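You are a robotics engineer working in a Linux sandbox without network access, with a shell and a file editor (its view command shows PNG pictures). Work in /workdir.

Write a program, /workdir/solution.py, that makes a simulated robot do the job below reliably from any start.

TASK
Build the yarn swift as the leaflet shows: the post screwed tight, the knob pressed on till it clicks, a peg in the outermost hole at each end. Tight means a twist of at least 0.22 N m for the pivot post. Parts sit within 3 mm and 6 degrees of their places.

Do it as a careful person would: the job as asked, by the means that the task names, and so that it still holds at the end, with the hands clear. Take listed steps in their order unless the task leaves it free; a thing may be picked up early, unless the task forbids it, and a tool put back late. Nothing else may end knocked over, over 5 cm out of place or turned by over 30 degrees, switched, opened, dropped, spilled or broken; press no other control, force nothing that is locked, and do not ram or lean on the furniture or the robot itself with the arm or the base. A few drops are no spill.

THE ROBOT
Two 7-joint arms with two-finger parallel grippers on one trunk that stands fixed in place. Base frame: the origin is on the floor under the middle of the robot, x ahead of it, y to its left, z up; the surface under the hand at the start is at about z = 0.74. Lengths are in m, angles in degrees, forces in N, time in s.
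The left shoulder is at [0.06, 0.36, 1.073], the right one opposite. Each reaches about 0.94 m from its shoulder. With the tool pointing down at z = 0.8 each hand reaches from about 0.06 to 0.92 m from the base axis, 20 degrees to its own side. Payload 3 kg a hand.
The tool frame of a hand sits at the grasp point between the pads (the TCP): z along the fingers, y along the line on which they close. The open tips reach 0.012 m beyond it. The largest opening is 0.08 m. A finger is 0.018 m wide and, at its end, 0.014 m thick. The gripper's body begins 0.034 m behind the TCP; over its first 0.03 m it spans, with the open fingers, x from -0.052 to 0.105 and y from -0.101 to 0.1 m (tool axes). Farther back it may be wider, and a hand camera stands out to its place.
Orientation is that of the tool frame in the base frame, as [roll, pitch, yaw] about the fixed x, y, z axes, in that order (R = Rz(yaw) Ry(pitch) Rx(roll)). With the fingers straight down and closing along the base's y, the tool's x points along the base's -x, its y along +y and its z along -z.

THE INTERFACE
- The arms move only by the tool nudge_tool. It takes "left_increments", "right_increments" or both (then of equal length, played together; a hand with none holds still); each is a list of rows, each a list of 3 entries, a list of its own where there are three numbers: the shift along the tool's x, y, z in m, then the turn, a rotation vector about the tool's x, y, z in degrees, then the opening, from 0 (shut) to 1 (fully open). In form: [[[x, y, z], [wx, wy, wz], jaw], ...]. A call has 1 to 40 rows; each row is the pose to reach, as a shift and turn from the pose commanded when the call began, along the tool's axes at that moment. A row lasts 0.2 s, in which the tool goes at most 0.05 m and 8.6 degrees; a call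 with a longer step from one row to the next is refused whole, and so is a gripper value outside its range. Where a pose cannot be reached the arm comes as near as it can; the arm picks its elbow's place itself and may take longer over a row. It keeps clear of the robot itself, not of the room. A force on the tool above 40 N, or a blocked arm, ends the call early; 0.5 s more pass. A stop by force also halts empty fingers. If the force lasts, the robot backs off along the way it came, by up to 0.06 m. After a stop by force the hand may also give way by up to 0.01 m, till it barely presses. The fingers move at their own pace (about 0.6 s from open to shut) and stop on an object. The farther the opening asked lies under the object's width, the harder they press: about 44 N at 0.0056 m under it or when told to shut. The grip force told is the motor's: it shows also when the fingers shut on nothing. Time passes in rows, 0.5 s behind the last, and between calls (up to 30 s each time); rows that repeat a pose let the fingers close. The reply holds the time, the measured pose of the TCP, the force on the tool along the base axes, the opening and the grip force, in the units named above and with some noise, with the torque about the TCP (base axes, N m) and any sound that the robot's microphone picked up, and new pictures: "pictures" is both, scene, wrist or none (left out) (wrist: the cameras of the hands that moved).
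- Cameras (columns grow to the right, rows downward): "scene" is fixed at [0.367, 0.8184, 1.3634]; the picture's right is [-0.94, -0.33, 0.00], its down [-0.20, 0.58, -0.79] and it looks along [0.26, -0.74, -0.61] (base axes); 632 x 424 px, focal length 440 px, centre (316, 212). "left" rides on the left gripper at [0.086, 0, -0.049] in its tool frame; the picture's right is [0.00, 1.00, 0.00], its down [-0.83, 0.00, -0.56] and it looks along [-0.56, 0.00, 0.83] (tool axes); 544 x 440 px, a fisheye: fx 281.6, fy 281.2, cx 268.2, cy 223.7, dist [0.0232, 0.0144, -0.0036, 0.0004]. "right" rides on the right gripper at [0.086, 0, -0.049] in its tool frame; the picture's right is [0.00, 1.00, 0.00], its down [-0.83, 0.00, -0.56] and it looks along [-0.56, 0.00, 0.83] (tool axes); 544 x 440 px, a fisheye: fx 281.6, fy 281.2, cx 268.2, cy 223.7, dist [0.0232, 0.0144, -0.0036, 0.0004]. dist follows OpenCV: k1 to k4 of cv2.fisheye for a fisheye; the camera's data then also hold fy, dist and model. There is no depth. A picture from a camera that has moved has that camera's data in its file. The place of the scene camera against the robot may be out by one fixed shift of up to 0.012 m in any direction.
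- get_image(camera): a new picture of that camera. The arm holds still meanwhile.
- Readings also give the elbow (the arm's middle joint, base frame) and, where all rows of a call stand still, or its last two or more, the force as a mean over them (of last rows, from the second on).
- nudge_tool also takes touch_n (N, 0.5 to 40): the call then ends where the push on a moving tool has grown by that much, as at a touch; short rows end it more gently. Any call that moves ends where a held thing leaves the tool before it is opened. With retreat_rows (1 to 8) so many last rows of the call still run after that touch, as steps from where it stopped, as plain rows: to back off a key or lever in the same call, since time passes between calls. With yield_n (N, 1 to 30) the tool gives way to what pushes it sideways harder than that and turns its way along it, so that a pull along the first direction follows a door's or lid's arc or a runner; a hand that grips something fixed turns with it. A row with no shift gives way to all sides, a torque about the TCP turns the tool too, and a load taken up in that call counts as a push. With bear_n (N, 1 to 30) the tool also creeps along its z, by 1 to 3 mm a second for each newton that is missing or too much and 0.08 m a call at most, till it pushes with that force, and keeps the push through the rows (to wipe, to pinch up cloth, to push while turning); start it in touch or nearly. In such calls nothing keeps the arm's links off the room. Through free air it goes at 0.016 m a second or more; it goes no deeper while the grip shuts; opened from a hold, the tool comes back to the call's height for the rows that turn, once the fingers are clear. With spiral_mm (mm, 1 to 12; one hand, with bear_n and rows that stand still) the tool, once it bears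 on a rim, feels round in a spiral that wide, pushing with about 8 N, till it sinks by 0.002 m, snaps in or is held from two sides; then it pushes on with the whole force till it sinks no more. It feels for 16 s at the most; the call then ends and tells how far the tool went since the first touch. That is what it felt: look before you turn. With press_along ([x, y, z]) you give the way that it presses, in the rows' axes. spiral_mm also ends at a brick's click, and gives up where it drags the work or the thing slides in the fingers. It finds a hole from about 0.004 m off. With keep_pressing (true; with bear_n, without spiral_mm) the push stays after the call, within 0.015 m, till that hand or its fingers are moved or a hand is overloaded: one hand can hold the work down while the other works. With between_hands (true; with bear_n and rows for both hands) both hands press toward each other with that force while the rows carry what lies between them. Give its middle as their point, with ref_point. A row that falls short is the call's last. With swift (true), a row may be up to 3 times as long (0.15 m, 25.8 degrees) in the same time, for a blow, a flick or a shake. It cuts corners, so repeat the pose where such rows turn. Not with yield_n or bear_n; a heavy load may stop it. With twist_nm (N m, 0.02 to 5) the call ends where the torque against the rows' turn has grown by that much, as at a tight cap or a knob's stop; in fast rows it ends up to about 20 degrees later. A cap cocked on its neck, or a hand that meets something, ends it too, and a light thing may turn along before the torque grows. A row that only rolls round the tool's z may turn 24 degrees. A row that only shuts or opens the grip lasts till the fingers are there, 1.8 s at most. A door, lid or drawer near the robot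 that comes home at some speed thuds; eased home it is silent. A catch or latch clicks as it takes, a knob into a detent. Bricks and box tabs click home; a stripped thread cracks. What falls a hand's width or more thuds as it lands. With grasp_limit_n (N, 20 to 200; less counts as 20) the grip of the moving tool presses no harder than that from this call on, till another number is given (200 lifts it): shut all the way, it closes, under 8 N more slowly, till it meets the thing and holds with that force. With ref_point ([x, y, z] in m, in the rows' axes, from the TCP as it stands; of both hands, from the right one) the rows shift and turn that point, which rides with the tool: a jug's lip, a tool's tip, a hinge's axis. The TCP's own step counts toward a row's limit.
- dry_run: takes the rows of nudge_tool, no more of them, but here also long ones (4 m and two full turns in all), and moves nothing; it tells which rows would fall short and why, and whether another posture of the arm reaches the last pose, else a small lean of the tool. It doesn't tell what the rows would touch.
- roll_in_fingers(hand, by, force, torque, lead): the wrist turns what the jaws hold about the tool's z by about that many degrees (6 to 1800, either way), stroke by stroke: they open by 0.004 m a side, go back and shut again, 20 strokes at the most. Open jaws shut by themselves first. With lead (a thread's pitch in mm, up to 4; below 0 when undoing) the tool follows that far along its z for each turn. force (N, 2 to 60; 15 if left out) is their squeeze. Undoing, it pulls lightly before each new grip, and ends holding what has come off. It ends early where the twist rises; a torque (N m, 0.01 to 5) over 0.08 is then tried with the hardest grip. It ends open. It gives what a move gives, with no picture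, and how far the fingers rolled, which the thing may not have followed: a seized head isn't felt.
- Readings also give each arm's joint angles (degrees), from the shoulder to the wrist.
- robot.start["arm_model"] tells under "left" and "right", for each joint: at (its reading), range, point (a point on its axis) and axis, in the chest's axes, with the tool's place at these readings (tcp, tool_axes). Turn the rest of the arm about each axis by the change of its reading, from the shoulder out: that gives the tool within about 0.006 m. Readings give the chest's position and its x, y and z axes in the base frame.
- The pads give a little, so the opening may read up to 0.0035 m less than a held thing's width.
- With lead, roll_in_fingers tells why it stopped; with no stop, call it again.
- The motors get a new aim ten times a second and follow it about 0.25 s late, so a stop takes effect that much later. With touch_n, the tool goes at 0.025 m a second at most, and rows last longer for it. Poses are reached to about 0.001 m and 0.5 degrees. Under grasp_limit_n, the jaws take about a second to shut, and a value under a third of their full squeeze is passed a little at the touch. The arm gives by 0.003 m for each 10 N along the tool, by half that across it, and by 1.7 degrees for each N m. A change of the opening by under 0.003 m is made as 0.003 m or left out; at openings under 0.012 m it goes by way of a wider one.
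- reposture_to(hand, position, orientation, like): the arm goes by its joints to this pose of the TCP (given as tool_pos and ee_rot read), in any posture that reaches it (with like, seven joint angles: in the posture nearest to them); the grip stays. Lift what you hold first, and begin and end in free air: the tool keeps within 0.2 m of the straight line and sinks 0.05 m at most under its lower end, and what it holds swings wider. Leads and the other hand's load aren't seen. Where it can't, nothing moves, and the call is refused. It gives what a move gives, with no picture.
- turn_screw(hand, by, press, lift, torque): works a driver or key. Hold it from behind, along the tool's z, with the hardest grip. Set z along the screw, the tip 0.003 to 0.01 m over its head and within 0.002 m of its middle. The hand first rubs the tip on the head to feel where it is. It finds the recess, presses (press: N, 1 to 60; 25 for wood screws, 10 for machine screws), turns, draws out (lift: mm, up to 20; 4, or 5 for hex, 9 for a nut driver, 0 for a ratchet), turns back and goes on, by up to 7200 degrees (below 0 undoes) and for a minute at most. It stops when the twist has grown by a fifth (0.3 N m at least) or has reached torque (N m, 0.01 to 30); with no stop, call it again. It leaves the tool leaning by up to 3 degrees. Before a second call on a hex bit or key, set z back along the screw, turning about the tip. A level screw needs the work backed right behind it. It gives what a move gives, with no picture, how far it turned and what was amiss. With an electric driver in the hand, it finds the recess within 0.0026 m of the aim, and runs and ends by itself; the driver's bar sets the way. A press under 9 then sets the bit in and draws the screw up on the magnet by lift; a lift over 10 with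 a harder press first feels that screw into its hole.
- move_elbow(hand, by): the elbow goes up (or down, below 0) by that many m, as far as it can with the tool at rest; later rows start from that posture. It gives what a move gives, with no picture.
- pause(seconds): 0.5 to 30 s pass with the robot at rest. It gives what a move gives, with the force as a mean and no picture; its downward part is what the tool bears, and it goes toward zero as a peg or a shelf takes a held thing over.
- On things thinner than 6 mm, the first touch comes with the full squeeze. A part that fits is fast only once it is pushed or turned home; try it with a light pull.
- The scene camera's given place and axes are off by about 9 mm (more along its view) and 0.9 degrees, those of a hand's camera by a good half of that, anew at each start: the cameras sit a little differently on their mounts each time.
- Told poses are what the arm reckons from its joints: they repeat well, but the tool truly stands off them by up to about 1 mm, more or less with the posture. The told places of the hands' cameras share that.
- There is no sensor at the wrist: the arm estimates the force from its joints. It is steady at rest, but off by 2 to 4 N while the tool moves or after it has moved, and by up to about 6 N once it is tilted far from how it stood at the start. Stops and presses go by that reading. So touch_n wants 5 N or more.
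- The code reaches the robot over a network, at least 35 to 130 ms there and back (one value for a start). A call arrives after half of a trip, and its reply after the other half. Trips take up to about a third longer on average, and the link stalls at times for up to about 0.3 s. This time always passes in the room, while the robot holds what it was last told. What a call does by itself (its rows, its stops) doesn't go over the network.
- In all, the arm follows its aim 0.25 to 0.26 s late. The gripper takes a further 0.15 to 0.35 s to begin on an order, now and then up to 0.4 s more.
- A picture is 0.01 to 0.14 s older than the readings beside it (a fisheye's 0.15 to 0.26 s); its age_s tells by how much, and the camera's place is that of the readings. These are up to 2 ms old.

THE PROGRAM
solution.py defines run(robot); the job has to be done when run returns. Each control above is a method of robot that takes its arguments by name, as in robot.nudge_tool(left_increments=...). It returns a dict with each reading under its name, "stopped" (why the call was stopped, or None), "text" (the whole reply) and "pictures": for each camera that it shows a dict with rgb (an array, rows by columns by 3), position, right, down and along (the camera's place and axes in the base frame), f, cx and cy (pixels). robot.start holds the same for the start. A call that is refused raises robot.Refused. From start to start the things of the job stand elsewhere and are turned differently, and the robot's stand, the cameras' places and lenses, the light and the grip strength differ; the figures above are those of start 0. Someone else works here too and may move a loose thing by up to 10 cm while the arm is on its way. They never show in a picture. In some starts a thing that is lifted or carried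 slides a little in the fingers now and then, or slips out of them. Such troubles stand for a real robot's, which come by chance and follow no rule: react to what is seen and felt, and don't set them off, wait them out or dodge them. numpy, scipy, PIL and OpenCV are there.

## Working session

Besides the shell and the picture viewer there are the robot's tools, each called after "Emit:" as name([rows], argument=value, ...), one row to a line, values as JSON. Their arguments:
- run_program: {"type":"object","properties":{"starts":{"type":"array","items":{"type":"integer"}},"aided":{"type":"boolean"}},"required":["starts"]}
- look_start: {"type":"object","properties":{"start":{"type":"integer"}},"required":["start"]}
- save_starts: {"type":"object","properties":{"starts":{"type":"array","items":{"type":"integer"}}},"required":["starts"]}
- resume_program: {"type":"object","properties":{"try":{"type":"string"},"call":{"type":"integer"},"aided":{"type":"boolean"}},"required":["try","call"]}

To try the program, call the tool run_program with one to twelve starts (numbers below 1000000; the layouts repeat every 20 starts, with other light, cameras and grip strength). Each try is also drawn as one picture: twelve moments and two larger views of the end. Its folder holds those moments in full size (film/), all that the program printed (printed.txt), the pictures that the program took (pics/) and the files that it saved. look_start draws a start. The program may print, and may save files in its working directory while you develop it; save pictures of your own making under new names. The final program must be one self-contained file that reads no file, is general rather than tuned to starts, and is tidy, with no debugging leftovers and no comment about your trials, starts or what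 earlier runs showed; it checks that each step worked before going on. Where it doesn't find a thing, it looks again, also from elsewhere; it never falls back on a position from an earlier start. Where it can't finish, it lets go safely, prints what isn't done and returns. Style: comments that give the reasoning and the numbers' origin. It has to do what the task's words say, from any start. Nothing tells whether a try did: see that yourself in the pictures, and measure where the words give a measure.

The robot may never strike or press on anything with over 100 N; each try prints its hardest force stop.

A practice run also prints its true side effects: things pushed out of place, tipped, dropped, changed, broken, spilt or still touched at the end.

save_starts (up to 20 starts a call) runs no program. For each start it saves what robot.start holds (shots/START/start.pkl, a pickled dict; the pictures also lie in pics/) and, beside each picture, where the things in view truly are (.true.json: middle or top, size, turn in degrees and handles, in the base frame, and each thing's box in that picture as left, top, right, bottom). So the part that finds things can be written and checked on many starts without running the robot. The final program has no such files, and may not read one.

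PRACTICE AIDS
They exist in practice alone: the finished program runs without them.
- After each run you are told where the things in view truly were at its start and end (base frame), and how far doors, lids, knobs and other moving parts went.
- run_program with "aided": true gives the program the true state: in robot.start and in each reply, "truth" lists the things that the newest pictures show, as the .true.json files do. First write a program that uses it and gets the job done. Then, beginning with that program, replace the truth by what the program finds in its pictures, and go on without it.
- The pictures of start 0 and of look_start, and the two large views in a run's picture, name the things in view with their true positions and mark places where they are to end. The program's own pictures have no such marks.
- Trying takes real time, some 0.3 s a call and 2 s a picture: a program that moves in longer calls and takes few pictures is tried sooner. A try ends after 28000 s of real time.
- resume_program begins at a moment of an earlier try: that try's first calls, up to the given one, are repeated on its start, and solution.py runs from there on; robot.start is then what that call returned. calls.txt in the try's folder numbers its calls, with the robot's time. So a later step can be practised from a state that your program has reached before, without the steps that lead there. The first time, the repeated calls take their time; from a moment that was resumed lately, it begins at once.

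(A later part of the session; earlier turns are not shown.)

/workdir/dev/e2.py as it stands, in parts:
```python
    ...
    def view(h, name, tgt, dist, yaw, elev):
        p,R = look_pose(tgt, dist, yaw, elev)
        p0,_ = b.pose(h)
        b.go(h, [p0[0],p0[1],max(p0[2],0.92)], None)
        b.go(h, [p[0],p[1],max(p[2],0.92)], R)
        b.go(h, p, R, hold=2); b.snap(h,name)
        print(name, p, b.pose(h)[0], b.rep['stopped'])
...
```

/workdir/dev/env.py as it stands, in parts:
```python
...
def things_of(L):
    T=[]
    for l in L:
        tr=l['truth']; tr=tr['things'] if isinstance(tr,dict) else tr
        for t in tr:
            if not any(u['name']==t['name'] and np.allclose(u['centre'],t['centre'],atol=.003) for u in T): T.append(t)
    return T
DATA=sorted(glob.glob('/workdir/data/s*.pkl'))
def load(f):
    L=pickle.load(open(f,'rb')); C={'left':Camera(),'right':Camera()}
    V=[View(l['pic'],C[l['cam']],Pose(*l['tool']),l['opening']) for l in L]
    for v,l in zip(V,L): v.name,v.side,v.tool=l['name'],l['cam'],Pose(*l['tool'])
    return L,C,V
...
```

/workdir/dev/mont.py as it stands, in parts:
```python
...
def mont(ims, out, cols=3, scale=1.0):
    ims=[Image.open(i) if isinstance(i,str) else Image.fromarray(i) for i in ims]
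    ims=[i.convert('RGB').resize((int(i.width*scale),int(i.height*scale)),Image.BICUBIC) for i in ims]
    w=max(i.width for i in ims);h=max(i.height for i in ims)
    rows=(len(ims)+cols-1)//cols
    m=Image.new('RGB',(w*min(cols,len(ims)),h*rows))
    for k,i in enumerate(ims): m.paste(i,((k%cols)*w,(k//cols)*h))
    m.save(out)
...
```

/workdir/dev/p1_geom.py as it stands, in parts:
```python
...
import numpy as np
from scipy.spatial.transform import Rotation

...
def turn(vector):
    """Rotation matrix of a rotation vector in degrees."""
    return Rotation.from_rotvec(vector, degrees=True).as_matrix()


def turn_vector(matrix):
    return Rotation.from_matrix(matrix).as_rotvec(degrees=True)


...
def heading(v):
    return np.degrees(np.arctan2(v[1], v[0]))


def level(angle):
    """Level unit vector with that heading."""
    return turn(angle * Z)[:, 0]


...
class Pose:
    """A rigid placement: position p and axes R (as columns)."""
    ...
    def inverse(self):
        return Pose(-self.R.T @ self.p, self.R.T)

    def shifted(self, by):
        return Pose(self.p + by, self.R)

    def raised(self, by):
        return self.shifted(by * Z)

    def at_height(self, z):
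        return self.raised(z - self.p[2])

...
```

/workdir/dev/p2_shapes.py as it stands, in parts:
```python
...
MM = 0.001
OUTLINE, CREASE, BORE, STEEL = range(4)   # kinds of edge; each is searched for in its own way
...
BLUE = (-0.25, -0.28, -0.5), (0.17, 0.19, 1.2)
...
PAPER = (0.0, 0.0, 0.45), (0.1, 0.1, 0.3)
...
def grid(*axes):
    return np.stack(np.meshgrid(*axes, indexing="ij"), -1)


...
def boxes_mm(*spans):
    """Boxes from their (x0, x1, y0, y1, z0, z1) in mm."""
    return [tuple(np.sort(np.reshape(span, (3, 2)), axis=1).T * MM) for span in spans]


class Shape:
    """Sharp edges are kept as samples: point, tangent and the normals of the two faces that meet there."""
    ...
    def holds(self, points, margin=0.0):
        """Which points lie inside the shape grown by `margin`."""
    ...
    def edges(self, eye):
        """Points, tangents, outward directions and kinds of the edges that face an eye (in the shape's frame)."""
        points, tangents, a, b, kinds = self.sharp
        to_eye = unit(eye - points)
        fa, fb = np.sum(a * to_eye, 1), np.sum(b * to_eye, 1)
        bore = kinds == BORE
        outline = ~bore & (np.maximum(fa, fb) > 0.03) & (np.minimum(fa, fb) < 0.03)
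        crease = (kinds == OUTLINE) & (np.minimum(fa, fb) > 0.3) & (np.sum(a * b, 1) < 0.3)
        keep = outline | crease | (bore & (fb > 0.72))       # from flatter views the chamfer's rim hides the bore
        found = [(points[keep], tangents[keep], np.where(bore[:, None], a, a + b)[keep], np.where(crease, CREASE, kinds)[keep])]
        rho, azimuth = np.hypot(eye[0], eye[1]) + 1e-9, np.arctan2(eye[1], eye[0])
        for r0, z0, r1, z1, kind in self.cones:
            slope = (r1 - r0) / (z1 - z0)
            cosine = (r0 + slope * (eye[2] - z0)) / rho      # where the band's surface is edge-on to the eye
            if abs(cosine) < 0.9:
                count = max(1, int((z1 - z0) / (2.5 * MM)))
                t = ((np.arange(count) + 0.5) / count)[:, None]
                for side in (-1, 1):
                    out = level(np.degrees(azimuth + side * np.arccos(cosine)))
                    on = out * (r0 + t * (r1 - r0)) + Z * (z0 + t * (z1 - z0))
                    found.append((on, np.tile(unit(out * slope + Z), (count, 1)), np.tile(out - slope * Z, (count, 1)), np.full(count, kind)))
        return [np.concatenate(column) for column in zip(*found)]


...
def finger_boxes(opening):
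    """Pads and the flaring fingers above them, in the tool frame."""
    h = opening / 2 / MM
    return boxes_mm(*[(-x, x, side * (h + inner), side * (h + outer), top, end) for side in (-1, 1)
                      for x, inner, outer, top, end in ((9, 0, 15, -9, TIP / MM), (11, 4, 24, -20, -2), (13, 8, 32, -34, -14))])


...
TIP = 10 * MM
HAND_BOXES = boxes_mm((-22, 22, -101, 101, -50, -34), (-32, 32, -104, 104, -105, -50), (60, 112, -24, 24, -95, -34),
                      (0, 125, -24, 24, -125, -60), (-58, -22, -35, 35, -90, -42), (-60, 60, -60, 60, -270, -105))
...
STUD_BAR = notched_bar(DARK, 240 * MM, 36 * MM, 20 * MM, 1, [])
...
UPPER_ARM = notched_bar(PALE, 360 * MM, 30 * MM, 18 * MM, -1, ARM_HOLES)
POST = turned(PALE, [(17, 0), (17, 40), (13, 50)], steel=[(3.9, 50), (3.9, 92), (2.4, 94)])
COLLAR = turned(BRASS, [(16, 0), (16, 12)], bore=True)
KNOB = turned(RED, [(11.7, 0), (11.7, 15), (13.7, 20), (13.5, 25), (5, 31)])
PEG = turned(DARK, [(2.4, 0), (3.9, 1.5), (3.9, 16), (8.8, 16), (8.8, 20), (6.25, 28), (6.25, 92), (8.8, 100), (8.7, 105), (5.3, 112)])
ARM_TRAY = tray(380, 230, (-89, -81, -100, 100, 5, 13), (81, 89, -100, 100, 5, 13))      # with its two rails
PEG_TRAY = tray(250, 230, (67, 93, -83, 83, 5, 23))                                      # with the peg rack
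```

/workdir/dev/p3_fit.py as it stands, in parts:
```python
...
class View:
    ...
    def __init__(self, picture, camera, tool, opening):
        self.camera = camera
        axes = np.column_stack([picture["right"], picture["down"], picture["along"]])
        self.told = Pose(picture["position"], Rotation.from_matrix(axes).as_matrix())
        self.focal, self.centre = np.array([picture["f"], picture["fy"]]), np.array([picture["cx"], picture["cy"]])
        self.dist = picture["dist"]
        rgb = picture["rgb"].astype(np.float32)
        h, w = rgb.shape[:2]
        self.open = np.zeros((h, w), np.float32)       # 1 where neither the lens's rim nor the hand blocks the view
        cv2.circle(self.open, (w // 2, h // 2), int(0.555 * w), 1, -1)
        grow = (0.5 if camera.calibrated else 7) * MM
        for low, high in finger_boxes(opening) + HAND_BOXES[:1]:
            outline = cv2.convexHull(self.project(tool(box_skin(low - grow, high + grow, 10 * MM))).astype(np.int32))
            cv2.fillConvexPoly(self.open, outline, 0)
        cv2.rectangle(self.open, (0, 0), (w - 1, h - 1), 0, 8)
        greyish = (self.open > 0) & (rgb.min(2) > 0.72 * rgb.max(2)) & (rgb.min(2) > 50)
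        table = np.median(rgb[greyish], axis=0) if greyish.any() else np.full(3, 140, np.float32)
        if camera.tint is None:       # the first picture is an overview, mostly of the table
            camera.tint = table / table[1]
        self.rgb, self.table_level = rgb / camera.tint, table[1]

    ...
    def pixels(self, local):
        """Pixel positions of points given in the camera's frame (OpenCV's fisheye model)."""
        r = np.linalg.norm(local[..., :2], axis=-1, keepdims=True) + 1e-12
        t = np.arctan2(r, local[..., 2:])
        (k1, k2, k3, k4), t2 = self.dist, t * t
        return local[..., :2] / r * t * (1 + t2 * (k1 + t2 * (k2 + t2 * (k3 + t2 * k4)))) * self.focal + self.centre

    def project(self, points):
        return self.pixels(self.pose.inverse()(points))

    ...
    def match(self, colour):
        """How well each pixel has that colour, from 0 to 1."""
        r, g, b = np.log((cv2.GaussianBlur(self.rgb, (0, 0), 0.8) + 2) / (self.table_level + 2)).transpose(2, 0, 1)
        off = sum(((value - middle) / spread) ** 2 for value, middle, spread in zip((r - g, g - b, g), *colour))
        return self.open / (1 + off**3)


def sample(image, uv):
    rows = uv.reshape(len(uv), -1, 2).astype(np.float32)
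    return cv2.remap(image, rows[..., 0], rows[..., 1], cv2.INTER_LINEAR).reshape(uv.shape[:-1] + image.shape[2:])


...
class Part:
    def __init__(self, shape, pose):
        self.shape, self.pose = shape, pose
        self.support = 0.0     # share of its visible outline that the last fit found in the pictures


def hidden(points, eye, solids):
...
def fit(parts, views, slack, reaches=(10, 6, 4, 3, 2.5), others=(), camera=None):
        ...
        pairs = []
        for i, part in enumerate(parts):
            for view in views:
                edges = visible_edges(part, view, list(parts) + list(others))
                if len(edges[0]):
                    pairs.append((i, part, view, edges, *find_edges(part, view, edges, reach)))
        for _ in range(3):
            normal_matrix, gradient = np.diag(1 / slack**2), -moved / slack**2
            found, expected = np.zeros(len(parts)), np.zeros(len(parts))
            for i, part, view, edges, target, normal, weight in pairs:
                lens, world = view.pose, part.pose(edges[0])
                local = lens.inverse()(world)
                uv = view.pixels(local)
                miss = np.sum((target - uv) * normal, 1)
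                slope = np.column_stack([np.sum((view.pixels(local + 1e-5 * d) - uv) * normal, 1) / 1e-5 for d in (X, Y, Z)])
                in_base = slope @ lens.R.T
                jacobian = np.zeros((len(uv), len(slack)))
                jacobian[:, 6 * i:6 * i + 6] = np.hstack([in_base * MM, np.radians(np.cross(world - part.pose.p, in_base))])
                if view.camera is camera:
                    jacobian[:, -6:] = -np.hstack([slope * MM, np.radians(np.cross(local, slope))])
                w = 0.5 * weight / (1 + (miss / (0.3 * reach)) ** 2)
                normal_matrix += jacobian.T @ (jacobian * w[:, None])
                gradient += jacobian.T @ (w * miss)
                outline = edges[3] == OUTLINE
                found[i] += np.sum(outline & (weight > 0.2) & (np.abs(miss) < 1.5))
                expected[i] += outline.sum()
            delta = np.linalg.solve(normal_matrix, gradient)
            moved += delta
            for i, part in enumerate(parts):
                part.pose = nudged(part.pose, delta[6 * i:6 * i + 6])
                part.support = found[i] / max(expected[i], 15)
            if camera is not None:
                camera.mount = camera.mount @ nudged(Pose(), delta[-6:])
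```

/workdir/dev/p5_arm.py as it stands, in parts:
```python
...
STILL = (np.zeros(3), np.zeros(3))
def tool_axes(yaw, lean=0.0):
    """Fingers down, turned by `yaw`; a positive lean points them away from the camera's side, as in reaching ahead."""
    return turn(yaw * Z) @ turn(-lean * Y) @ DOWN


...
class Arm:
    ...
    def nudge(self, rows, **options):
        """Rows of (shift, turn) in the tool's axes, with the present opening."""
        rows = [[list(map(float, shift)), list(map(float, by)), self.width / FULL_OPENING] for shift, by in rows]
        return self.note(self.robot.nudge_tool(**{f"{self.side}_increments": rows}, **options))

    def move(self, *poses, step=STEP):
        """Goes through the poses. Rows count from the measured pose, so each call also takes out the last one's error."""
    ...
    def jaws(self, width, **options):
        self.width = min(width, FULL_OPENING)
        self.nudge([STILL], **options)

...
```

View /workdir/v/a.png

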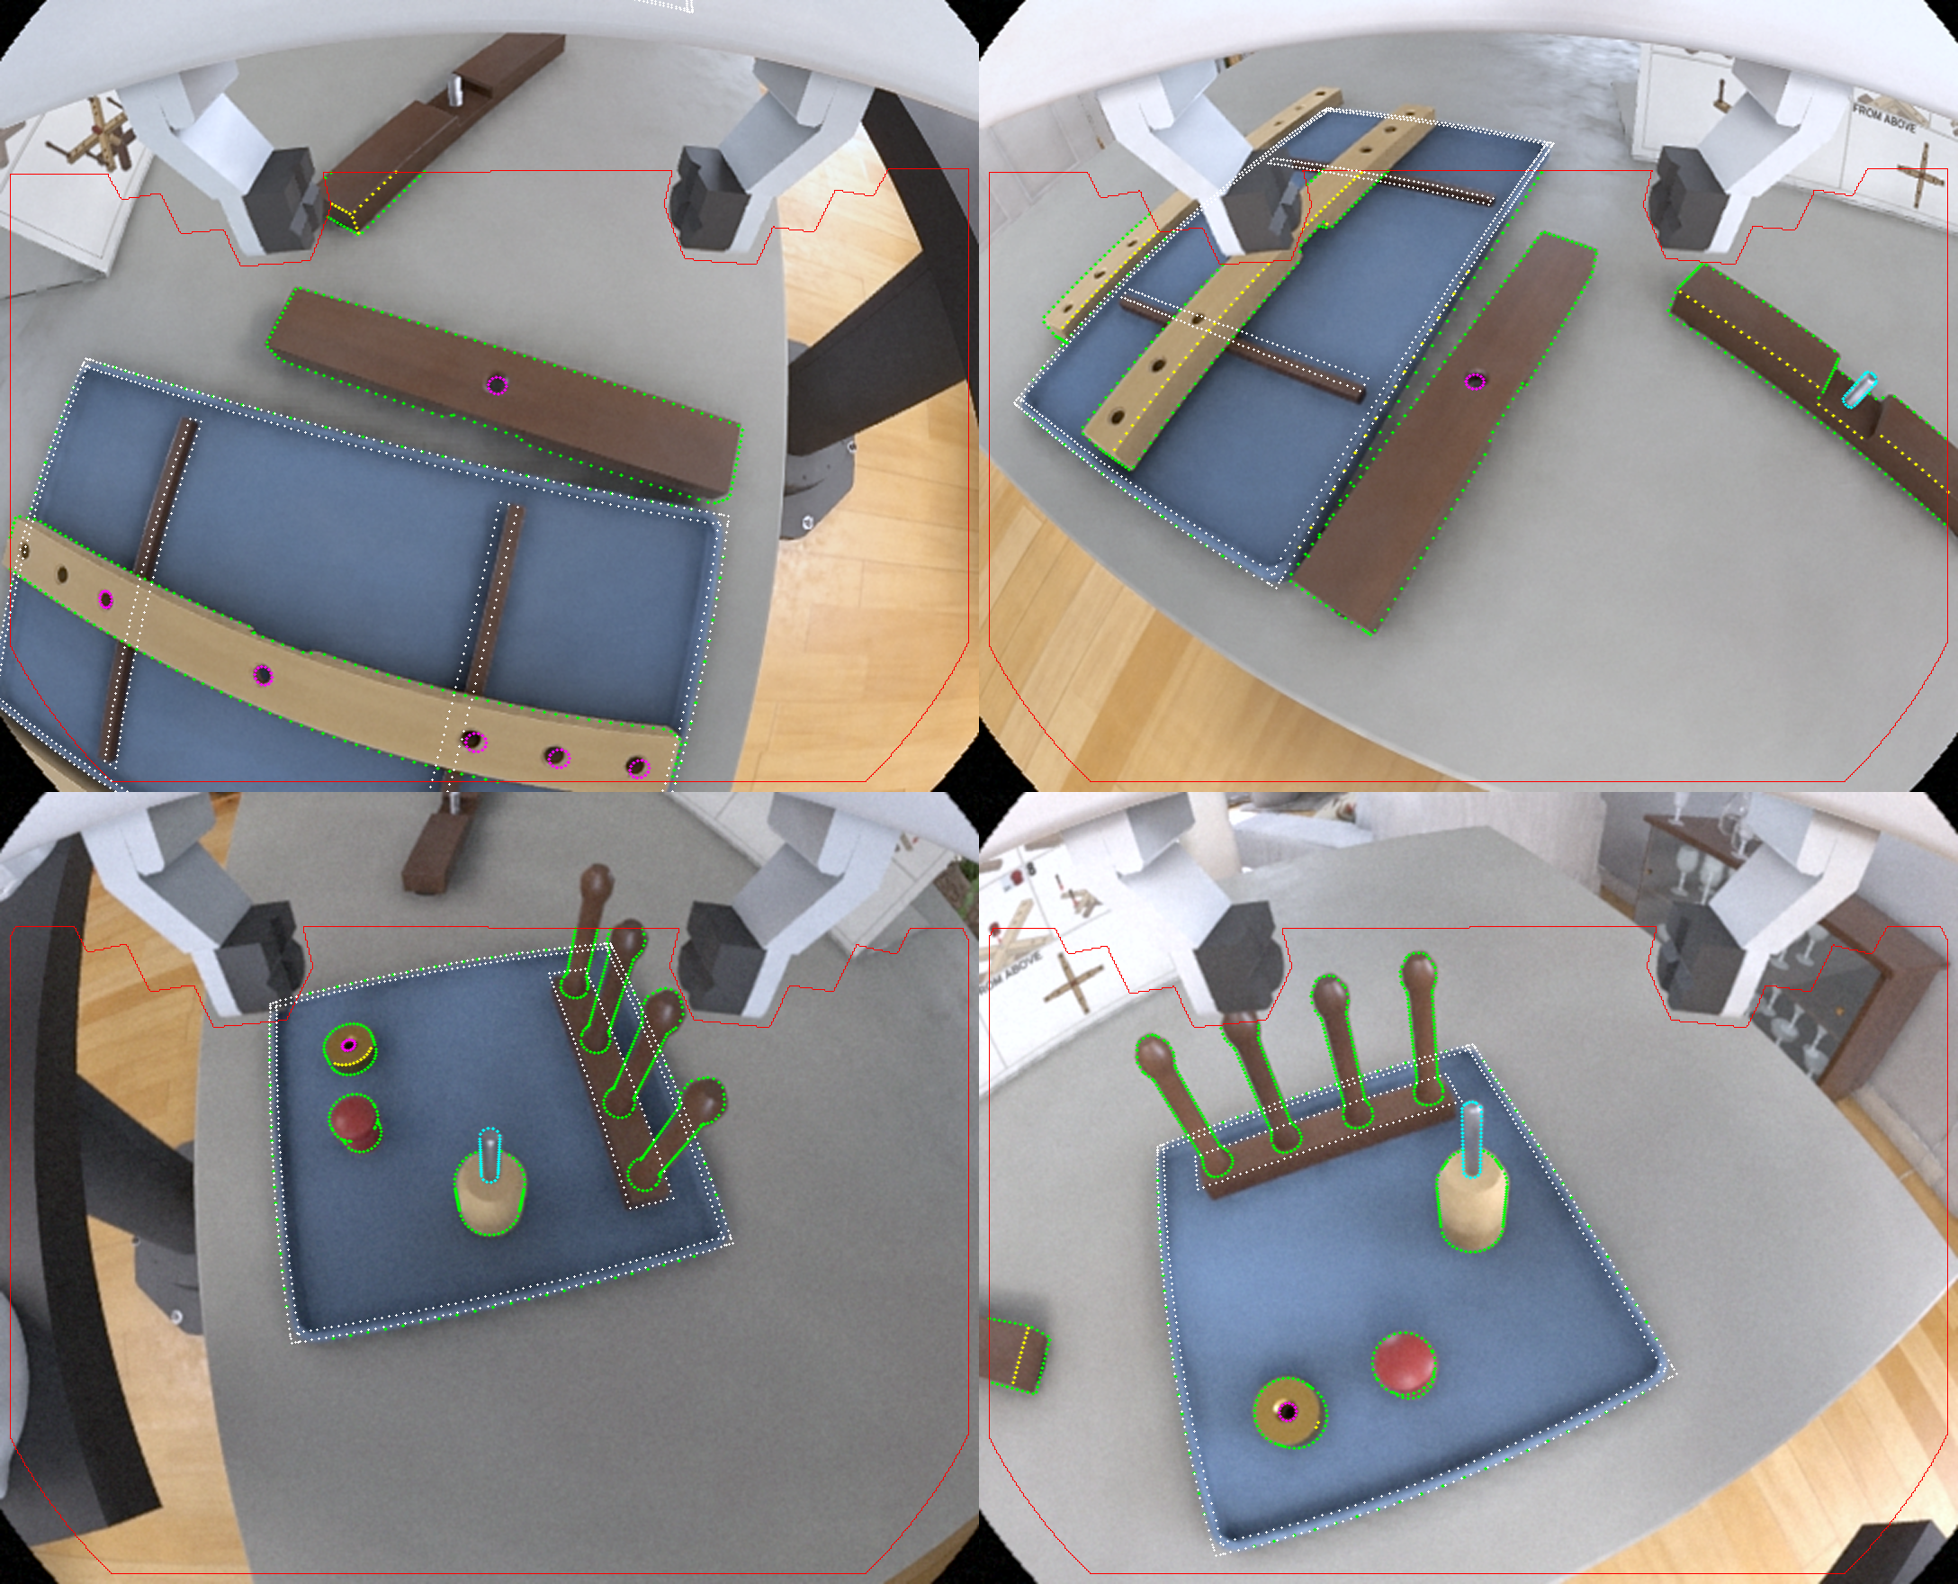

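```bash
cd /workdir && python - <<'EOF'
s=open('dev/p2_shapes.py').read()
s=s.replace("(-89, -81, -100, 100, 5, 13), (81, 89, -100, 100, 5, 13)","(-94, -86, -100, 100, 5, 13), (86, 94, -100, 100, 5, 13)")
s=s.replace('''for side in (-1, 1)
                      for x, inner, outer, top, end in ((9, 0, 15, -9, TIP / MM), (11, 4, 24, -20, -2), (13, 8, 32, -34, -14))])''','''for side in (-1, 1)
                      for x, inner, outer, top, end in ((9, 0, 16, 3, TIP / MM), (9, 0, 21, -9, 3), (11, 4, 27, -34, -9))])''')
s+='''LEAFLET = Shape(PAPER)                  # an A3 sheet that stands on its long edge, leaning back
LEAFLET.boxes = boxes_mm((0, 12, -210, 210, 0, 297))
LEAFLET_LEAN = 27
'''
open('dev/p2_shapes.py','w').write(s)
s=open('dev/p3_fit.py').read()
s=s.replace('''        for low, high in finger_boxes(opening) + HAND_BOXES[:1]:''','''        palm = boxes_mm(*[(-22, 22, y, y + 25, -70, -34) for y in range(-100, 100, 25)])      # in pieces, as the lens bends it
        for low, high in finger_boxes(opening) + palm:''')
s=s.replace('''found in the pictures
''','''found in the pictures
        self.detail = 0.0      # the same for all edges near its middle, where the bars differ from each other
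''')
s=s.replace('''found, expected = np.zeros(len(parts)), np.zeros(len(parts))''','''found, expected = np.zeros((2, len(parts), 2))''')
s=s.replace('''                outline = edges[3] == OUTLINE
                found[i] += np.sum(outline & (weight > 0.2) & (np.abs(miss) < 1.5))
                expected[i] += outline.sum()''','''                groups = np.array([edges[3] == OUTLINE, np.abs(edges[0][:, 0]) < 21 * MM])
                found[i] += np.sum(groups & (weight > 0.15) & (np.abs(miss) < 1.5), axis=1)
                expected[i] += groups.sum(1)''')
s=s.replace("part.support = found[i] / max(expected[i], 15)","part.support, part.detail = found[i] / np.maximum(expected[i], 15)")
open('dev/p3_fit.py','w').write(s)
EOF
cat > dev/p4_find.py <<'EOF'


# ----------------------------------------------------------------------------- searching the table

TABLE_Z = 0.74
CELL, LAYER = 3 * MM, 8 * MM
TABLE_GRID = grid(np.arange(0.15, 1.2, CELL), np.arange(-0.8, 0.85, CELL), [0.0])[:, :, 0]     # all that the arms can reach


class Search:
    """Cuts the space over the table into layers. A cell belongs to a thing if every view has the thing's colour there."""

    def __init__(self, views):
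        self.views, self.pixels, self.matches, self.layers = views, {}, {}, {}

    def layer(self, colour, z):
        if z not in self.pixels:
            self.pixels[z] = [view.project(TABLE_GRID + z * Z).astype(np.float32) for view in self.views]
        if colour not in self.matches:
            self.matches[colour] = [view.match(colour) for view in self.views]
        if (colour, z) not in self.layers:
            shown = sum(sample(view.open, uv) for view, uv in zip(self.views, self.pixels[z]))
            agreed = sum(sample(match, uv) for match, uv in zip(self.matches[colour], self.pixels[z]))
            self.layers[colour, z] = (agreed / (shown + 0.3)) ** 2      # one view alone counts for less
        return self.layers[colour, z]

    def candidates(self, shape, attitudes, count):
        """The best (score, pose): the shape is full of its colour and a band round it is not. Attitudes give height and axes."""
        best, which = np.zeros(TABLE_GRID.shape[:2], np.float32), np.zeros(TABLE_GRID.shape[:2], int)
        for i, attitude in enumerate(attitudes):
            skin = attitude(shape.skin)
            spans = [np.arange(-n, n + 1) * CELL for n in (np.abs(skin[:, :2]).max(0) / CELL + 6).astype(int)]
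            heights = TABLE_Z + (np.arange(15) + 0.5) * LAYER
            heights = heights[(heights > skin[:, 2].min()) & (heights < skin[:, 2].max())]
            total, area = 0, 0
            for z in heights[::1 + len(heights) // 6]:
                inside = shape.holds(attitude.inverse()(grid(*spans, [z])[:, :, 0])).astype(np.float32)
                if shape.colour is BLUE:
                    inside = binary_fill_holes(inside).astype(np.float32)
                band = cv2.dilate(inside, np.ones((9, 9))) - cv2.dilate(inside, np.ones((3, 3)))
                template = inside - band * inside.sum() / max(band.sum(), 1)
                total = total + cv2.filter2D(self.layer(shape.colour, z), -1, template, borderType=cv2.BORDER_CONSTANT)
                area += inside.sum()
            score = total / max(area, 1)
            which[score > best] = i
            best = np.maximum(best, score)
        found = []
        for _ in range(count):
            at = np.unravel_index(best.argmax(), best.shape)
            pose = attitudes[which[at]].shifted(TABLE_GRID[at])
            found.append((best[at], pose))
            middle = pose(shape.skin.mean(0))[2]
            best[shape.holds(pose.inverse()(TABLE_GRID + middle * Z), 10 * MM)] = 0
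        return found


def attitudes(heights, yaws=(0,), tilt=np.eye(3)):
    return [Pose((TABLE_Z + height * MM) * Z, turn(yaw * Z) @ tilt) for height in heights for yaw in yaws]
EOF
sed -i 's/^from scipy.spatial.transform/from scipy.ndimage import binary_fill_holes\nfrom scipy.spatial.transform/' dev/p1_geom.py
cat > dev/t8.py <<'EOF'
exec(open('/workdir/dev/env.py').read())
half=np.arange(-90,90,3)
W=[(STUD_BAR,attitudes((27,),half),3,'foot'),(UPPER_ARM,attitudes((18,31),half),3,'notched'),(POST,attitudes((5,)),2,'post'),(COLLAR,attitudes((5,)),2,'collar'),(KNOB,attitudes((5,)),2,'knob'),(PEG,attitudes((7,)),5,'yarn peg'),
 (ARM_TRAY,attitudes((0,),half),1,'arm tray'),(PEG_TRAY,attitudes((0,),half),1,'peg tray'),(LEAFLET,attitudes((0,),np.arange(-45,46,3),turn(27*Y)),1,'leaflet')]
for f in DATA:
    L,C,V=load(f); T=things_of(L); S=Search([v for v in V if v.name=='survey']); out=f[-7:-4]; t0=time.time()
    for shape,att,n,name in W:
        out+=f' |{name[:4]}'
        for sc,p in S.candidates(shape,att,n):
            q=p.p+(level(heading(p.R[:,0]))*.0965 if shape is LEAFLET else 0)
            d=min([np.linalg.norm(q[:2]-t['centre'][:2]) for t in T if name in t['name']]+[9])
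            out+=f' {sc:.2f}/{d*1000:.0f}'
    print(out,round(time.time()-t0))
EOF
python dev/t8.py
```

```text
s20 |foot 0.67/4 0.62/4 0.31/135 |notc 0.64/2 0.45/9 0.31/337 |post 0.52/7 0.44/729 |coll 0.49/4 0.25/144 |knob 0.59/2 0.00/153 |yarn 0.45/7 0.43/5 0.33/5 0.31/8 0.24/509 |arm  0.39/672 |peg  0.55/5 |leaf 0.06/695 9
s21 |foot 0.73/5 0.71/3 0.34/131 |notc 0.64/3 0.39/10 0.34/187 |post 0.47/4 0.40/742 |coll 0.50/5 0.33/602 |knob 0.52/2 0.07/691 |yarn 0.49/3 0.46/4 0.39/3 0.31/3 0.20/27 |arm  0.51/4 |peg  0.53/4 |leaf 0.09/81 9
s23 |foot 0.67/8 0.66/3 0.33/128 |notc 0.58/4 0.52/3 0.33/196 |post 0.49/4 0.35/719 |coll 0.45/3 0.29/357 |knob 0.53/1 0.17/705 |yarn 0.47/3 0.46/5 0.42/3 0.35/4 0.25/382 |arm  0.43/22 |peg  0.50/2 |leaf 0.07/142 9
s24 |foot 0.64/2 0.51/7 0.28/135 |notc 0.64/6 0.57/6 0.35/193 |post 0.46/3 0.45/744 |coll 0.46/4 0.26/605 |knob 0.47/4 0.00/150 |yarn 0.32/4 0.30/6 0.24/4 0.24/503 0.23/5 |arm  0.45/4 |peg  0.51/6 |leaf 0.06/26 9
s27 |foot 0.67/5 0.66/2 0.37/81 |notc 0.56/4 0.46/2 0.36/230 |post 0.41/759 0.40/781 |coll 0.46/0 0.27/633 |knob 0.47/5 0.00/149 |yarn 0.39/1 0.37/1 0.35/1 0.26/496 0.26/2 |arm  0.48/5 |peg  0.54/2 |leaf 0.07/55 10
s28 |foot 0.74/1 0.67/1 0.44/50 |notc 0.54/1 0.45/6 0.31/191 |post 0.60/4 0.40/739 |coll 0.42/5 0.23/776 |knob 0.57/4 0.01/636 |yarn 0.46/3 0.40/4 0.37/4 0.35/2 0.25/341 |arm  0.52/3 |peg  0.51/5 |leaf 0.07/10 9
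s29 |foot 0.55/8 0.36/5 0.29/87 |notc 0.60/6 0.41/4 0.32/310 |post 0.47/6 0.40/720 |coll 0.36/8 0.32/1171 |knob 0.41/8 0.10/615 |yarn 0.47/4 0.36/2 0.36/3 0.36/4 0.34/189 |arm  0.40/4 |peg  0.52/45 |leaf 0.09/6 9
s30 |foot 0.71/6 0.59/7 0.33/131 |notc 0.52/3 0.39/2 0.34/443 |post 0.55/8 0.45/754 |coll 0.57/6 0.21/580 |knob 0.62/7 0.00/155 |yarn 0.54/5 0.47/9 0.41/6 0.37/4 0.23/544 |arm  0.41/713 |peg  0.57/8 |leaf 0.05/24 9
s31 |foot 0.72/3 0.69/5 0.35/136 |notc 0.68/5 0.52/1 0.31/191 |post 0.57/6 0.42/697 |coll 0.58/4 0.24/352 |knob 0.62/4 0.03/633 |yarn 0.51/5 0.51/7 0.46/6 0.44/6 0.11/27 |arm  0.55/4 |peg  0.56/6 |leaf 0.09/13 9
s36 |foot 0.62/6 0.59/6 0.39/128 |notc 0.63/4 0.60/11 0.35/191 |post 0.49/2 0.43/719 |coll 0.46/2 0.29/1067 |knob 0.50/2 0.00/150 |yarn 0.46/1 0.41/1 0.41/4 0.41/4 0.22/188 |arm  0.43/7 |peg  0.55/2 |leaf 0.06/14 9
s37 |foot 0.63/9 0.61/2 0.34/137 |notc 0.58/5 0.49/10 0.32/476 |post 0.53/1 0.42/712 |coll 0.46/1 0.28/667 |knob 0.51/1 0.00/153 |yarn 0.53/1 0.48/1 0.35/2 0.34/3 0.18/19 |arm  0.44/7 |peg  0.54/1 |leaf 0.06/695 10
s38 |foot 0.67/6 0.53/9 0.32/137 |notc 0.57/5 0.52/4 0.28/191 |post 0.53/6 0.43/760 |coll 0.43/7 0.23/739 |knob 0.50/8 0.00/849 |yarn 0.49/7 0.42/8 0.40/8 0.37/10 0.15/710 |arm  0.44/4 |peg  0.52/7 |leaf 0.08/8 9
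s39 |foot 0.63/3 0.62/3 0.31/101 |notc 0.60/3 0.44/9 0.33/1145 |post 0.50/1 0.37/714 |coll 0.51/3 0.27/532 |knob 0.57/3 0.00/410 |yarn 0.37/1 0.32/4 0.29/3 0.23/429 0.22/590 |arm  0.51/5 |peg  0.55/2 |leaf 0.09/51 10
```

```bash
cd /workdir && cat > dev/t9.py <<'EOF'
exec(open('/workdir/dev/env.py').read())
ims=[]
for f in DATA[:8]:
    L,C,V=load(f); T=things_of(L); S=Search([v for v in V if v.name=='survey'])
    im=np.dstack([S.layer(PAPER,.744),S.layer(GREY,.744),S.layer(BLUE,.744)])**.5
    ims.append((im[::-1,::-1]*255).astype(np.uint8))
    if len(ims)>5: 
        sh=sum(sample(v.open,uv) for v,uv in zip(S.views,S.pixels[.744]))
        im=sum(sample(v.rgb/v.table_level*v.open[...,None],uv) for v,uv in zip(S.views,S.pixels[.744]))/(sh[...,None]+1e-3)
        ims.append(np.clip(im[::-1,::-1]*140,0,255).astype(np.uint8))
mont(ims,'/workdir/v/a.png',3)
EOF
python dev/t9.py
```

```text
(no output)
```

View /workdir/v/a.png

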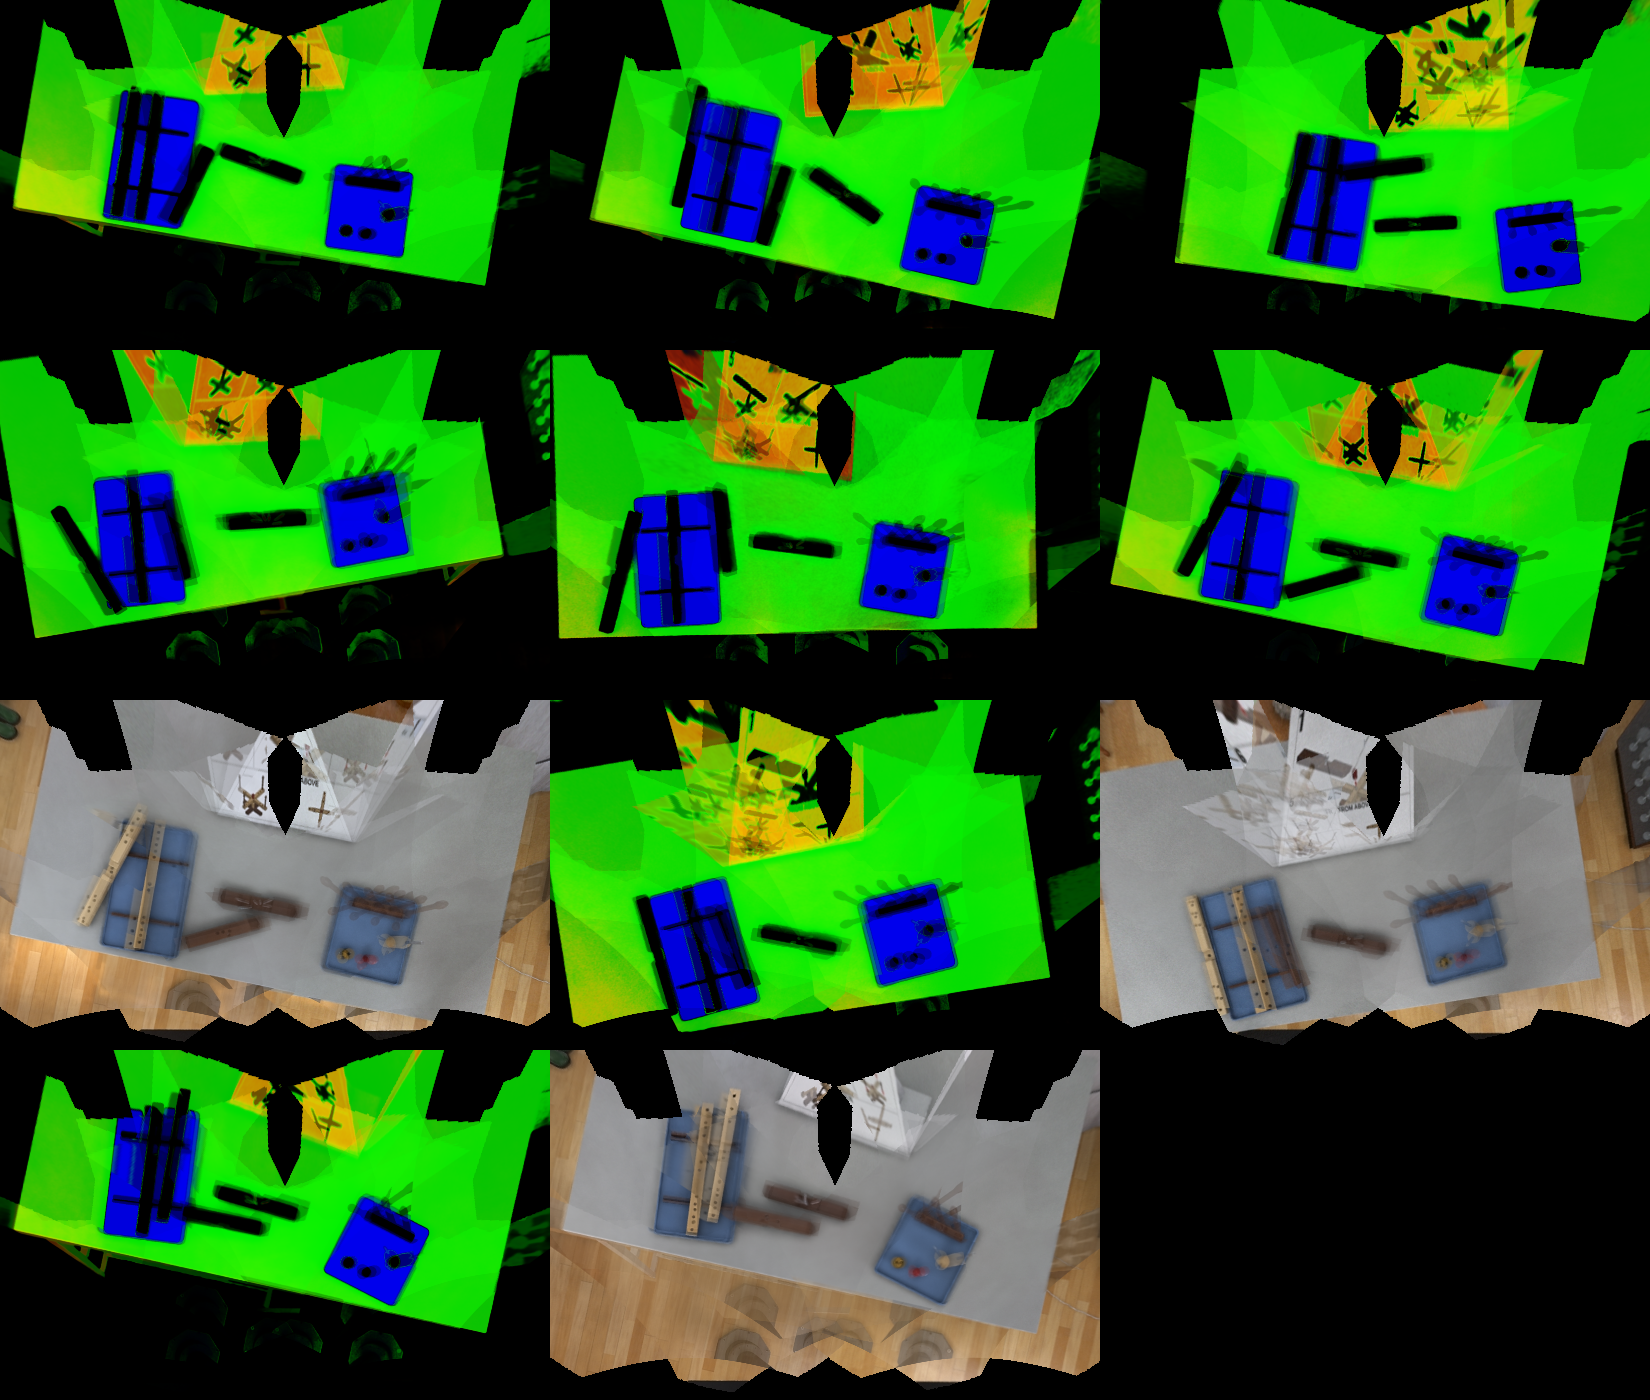

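```bash
cd /workdir
cat > dev/e9.py <<'EOF'

np.set_printoptions(precision=2, suppress=True)
def run(robot):
    a = Arm(robot, 'right'); a.width=0.015
    def tr():
        t = robot.get_image(camera='right')['truth']; t = t['things'] if isinstance(t, dict) else t
        return [(x['yaw']) for n in ('pivot post','studded foot bar') for x in t if x['name']==n]
    a.move(a.pose.raised(.08)); a.width=0.056
    S = np.array([0.563,-0.073,0.796]); g = Pose(S, tool_axes(150,-45))
    a.move(g.raised(.1)); print('err', (a.pose.p-g.raised(.1).p)*1000); a.nudge([STILL]); print('still', (a.pose.p-g.raised(.1).p)*1000)
    a.move(g.raised(.1)); print('again', (a.pose.p-g.raised(.1).p)*1000)
    a.move(g, step=.02); print('down', (a.pose.p-g.p)*1000, turn_vector(a.pose.R@g.R.T))
    def twist(by, rate=1.5, **kw):
        dn = a.pose.R.T @ -Z; p0=a.pose
        n=int(abs(by)/rate)
        r = a.nudge([(0*Z, dn*by*(k+1)/n) for k in range(n)], **kw)
        print('twist',by,kw,'went',-turn_vector(a.pose.R@p0.R.T)[2].round(1), r['stopped'], a.force, a.torque, tr())
    for tw in (0.15,0.3):
        twist(40,twist_nm=tw); a.move(g)
    def press(mm): a.nudge([(a.pose.R.T@-Z*mm*MM*k/3,0*Z) for k in (1,2,3)]); print('press',a.force,a.pose.p*1000)
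    a.jaws(0, grasp_limit_n=34); print(a.opening); press(4)
    twist(-40); twist(4); twist(60,twist_nm=0.3); twist(20,twist_nm=0.3)
    twist(-45); twist(4);  twist(60,twist_nm=0.2); twist(20,twist_nm=0.2)
    press(-3); a.jaws(.056); a.move(a.pose.raised(.1))
    a.width=0
    g=Pose([.6,-.24,.756],tool_axes(90)); a.move(g.at_height(.92),g.raised(.02)); a.move(g)
    for k in range(9): a.nudge([(Z*MM,0*Z)]*2); print(a.pose.p*1000,a.force[2])
    a.move(g.raised(.1))
EOF
cat dev/p1_geom.py dev/p2_shapes.py dev/p5_arm.py dev/e9.py > solution.py
```

```text
(no output)
```

Emit:
resume_program(try="007_start5", call=32, aided=true)

```text
start 5: the program ran to its end; ended at 250 s after 44 calls; force stops 0; side effects: none; picture: runs/015_start5/film.png
truly, at the start (base frame, m): studded foot bar middle [0.568, -0.068, 0.758], turned -110.0 degrees; cross foot middle [0.527, 0.163, 0.751], turned -20.0 degrees; bearing collar middle [0.429, -0.306, 0.751], turned -105.0 degrees; notched arm middle [0.709, 0.375, 0.762], turned -17.0 degrees; notched arm middle [0.689, 0.31, 0.762], turned -17.0 degrees; yarn peg middle [0.576, -0.338, 0.803], turned -105.0 degrees; yarn peg middle [0.564, -0.382, 0.803], turned -105.0 degrees; yarn peg middle [0.552, -0.425, 0.803], turned -105.0 degrees; yarn peg middle [0.541, -0.469, 0.803], turned -105.0 degrees; pivot post middle [0.46, -0.439, 0.792], turned -105.0 degrees; axle knob middle [0.413, -0.364, 0.76], turned -105.0 degrees; blue peg tray middle [0.481, -0.383, 0.751], turned -105.0 degrees; blue arm tray middle [0.687, 0.306, 0.746], turned -107.0 degrees; yarn swift leaflet middle [0.903, -0.118, 0.873], turned -105.0 degrees
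truly, at the end (base frame, m): studded foot bar middle [0.563, -0.073, 0.758], turned -175.0 degrees; cross foot middle [0.563, -0.073, 0.752], turned -84.0 degrees; bearing collar middle [0.429, -0.306, 0.751], turned -105.0 degrees; notched arm middle [0.709, 0.375, 0.762], turned -17.0 degrees; notched arm middle [0.689, 0.31, 0.762], turned -17.0 degrees; yarn peg middle [0.576, -0.338, 0.803], turned -105.0 degrees; yarn peg middle [0.564, -0.382, 0.803], turned -105.0 degrees; yarn peg middle [0.552, -0.425, 0.803], turned -105.0 degrees; yarn peg middle [0.541, -0.469, 0.803], turned -105.0 degrees; pivot post middle [0.563, -0.073, 0.81], turned -177.0 degrees; axle knob middle [0.413, -0.364, 0.76], turned -105.0 degrees; blue peg tray middle [0.481, -0.383, 0.751], turned -105.0 degrees; blue arm tray middle [0.687, 0.306, 0.746], turned -107.0 degrees; yarn swift leaflet middle [0.903, -0.118, 0.873], turned -105.0 degrees
err [-0.5  0.7  0.4]
still [-0.5  0.6  0.3]
again [ 0.3 -0.4 -0.7]
down [0.5 0.7 0.4] [-0.17 -0.02 -0.44]
twist 40 {'twist_nm': 0.15} went 40.1 None [0.8 0.2 0.5] [-0.29  0.22 -0.05] [-136.0, -144.0]
twist 40 {'twist_nm': 0.3} went 39.7 None [1.4 0.5 1.9] [-0.15  0.3  -0.17] [-136.0, -144.0]
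0.0338
press [ 1.8 -3.4  9.2] [563.3 -73.8 795.9]
twist -40 {} went -40.0 None [-0.5 -4.2 10.4] [-0.16  0.14  0.34] [-96.0, -144.0]
twist 4 {} went 3.9 None [-0.4 -3.7 10.2] [-0.21  0.36  0.19] [-100.0, -144.0]
twist 60 {'twist_nm': 0.3} went 47.6 stopped in row 33 (right hand): the torque grew by the amount asked; the commanded pose is now the measured one [-0.5 -1.3  1. ] [-0.07  0.17 -0.11] [-146.0, -144.0]
twist 20 {'twist_nm': 0.3} went 8.6 stopped in row 7 (right hand): the torque grew by the amount asked; the commanded pose is now the measured one [ 1.5 -0.2 -0.1] [-0.27  0.05  0.05] [-154.0, -152.0]
twist -45 {} went -45.1 None [ 2.2 -1.7 -0.1] [-0.34  0.21  0.05] [-110.0, -111.0]
twist 4 {} went 3.6 None [ 1.9 -1.7 -0.2] [-0.1   0.2   0.16] [-114.0, -114.0]
twist 60 {'twist_nm': 0.2} went 60.0 None [-0.6  2.  -0.1] [-0.5   0.04  0.14] [-172.0, -171.0]
twist 20 {'twist_nm': 0.2} went 4.7 stopped in row 4 (right hand): the torque grew by the amount asked; the commanded pose is now the measured one [0.2 0.8 0.9] [-0.36  0.34 -0.2 ] [-177.0, -175.0]
press [ 1.   1.8 -3. ] [562.7 -73.9 797.9]
[ 599.6 -240.   755.4] 2.0
[ 599.6 -240.1  754.4] 1.5
[ 599.5 -239.9  753.6] 1.3
[ 599.5 -240.   752.4] 1.5
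[ 599.6 -240.   751.8] 2.6
[ 599.6 -240.   751.8] 6.7
[ 599.6 -240.   751.8] 8.8
[ 599.6 -240.   751.8] 11.4
[ 599.6 -240.   751.8] 13.6
```

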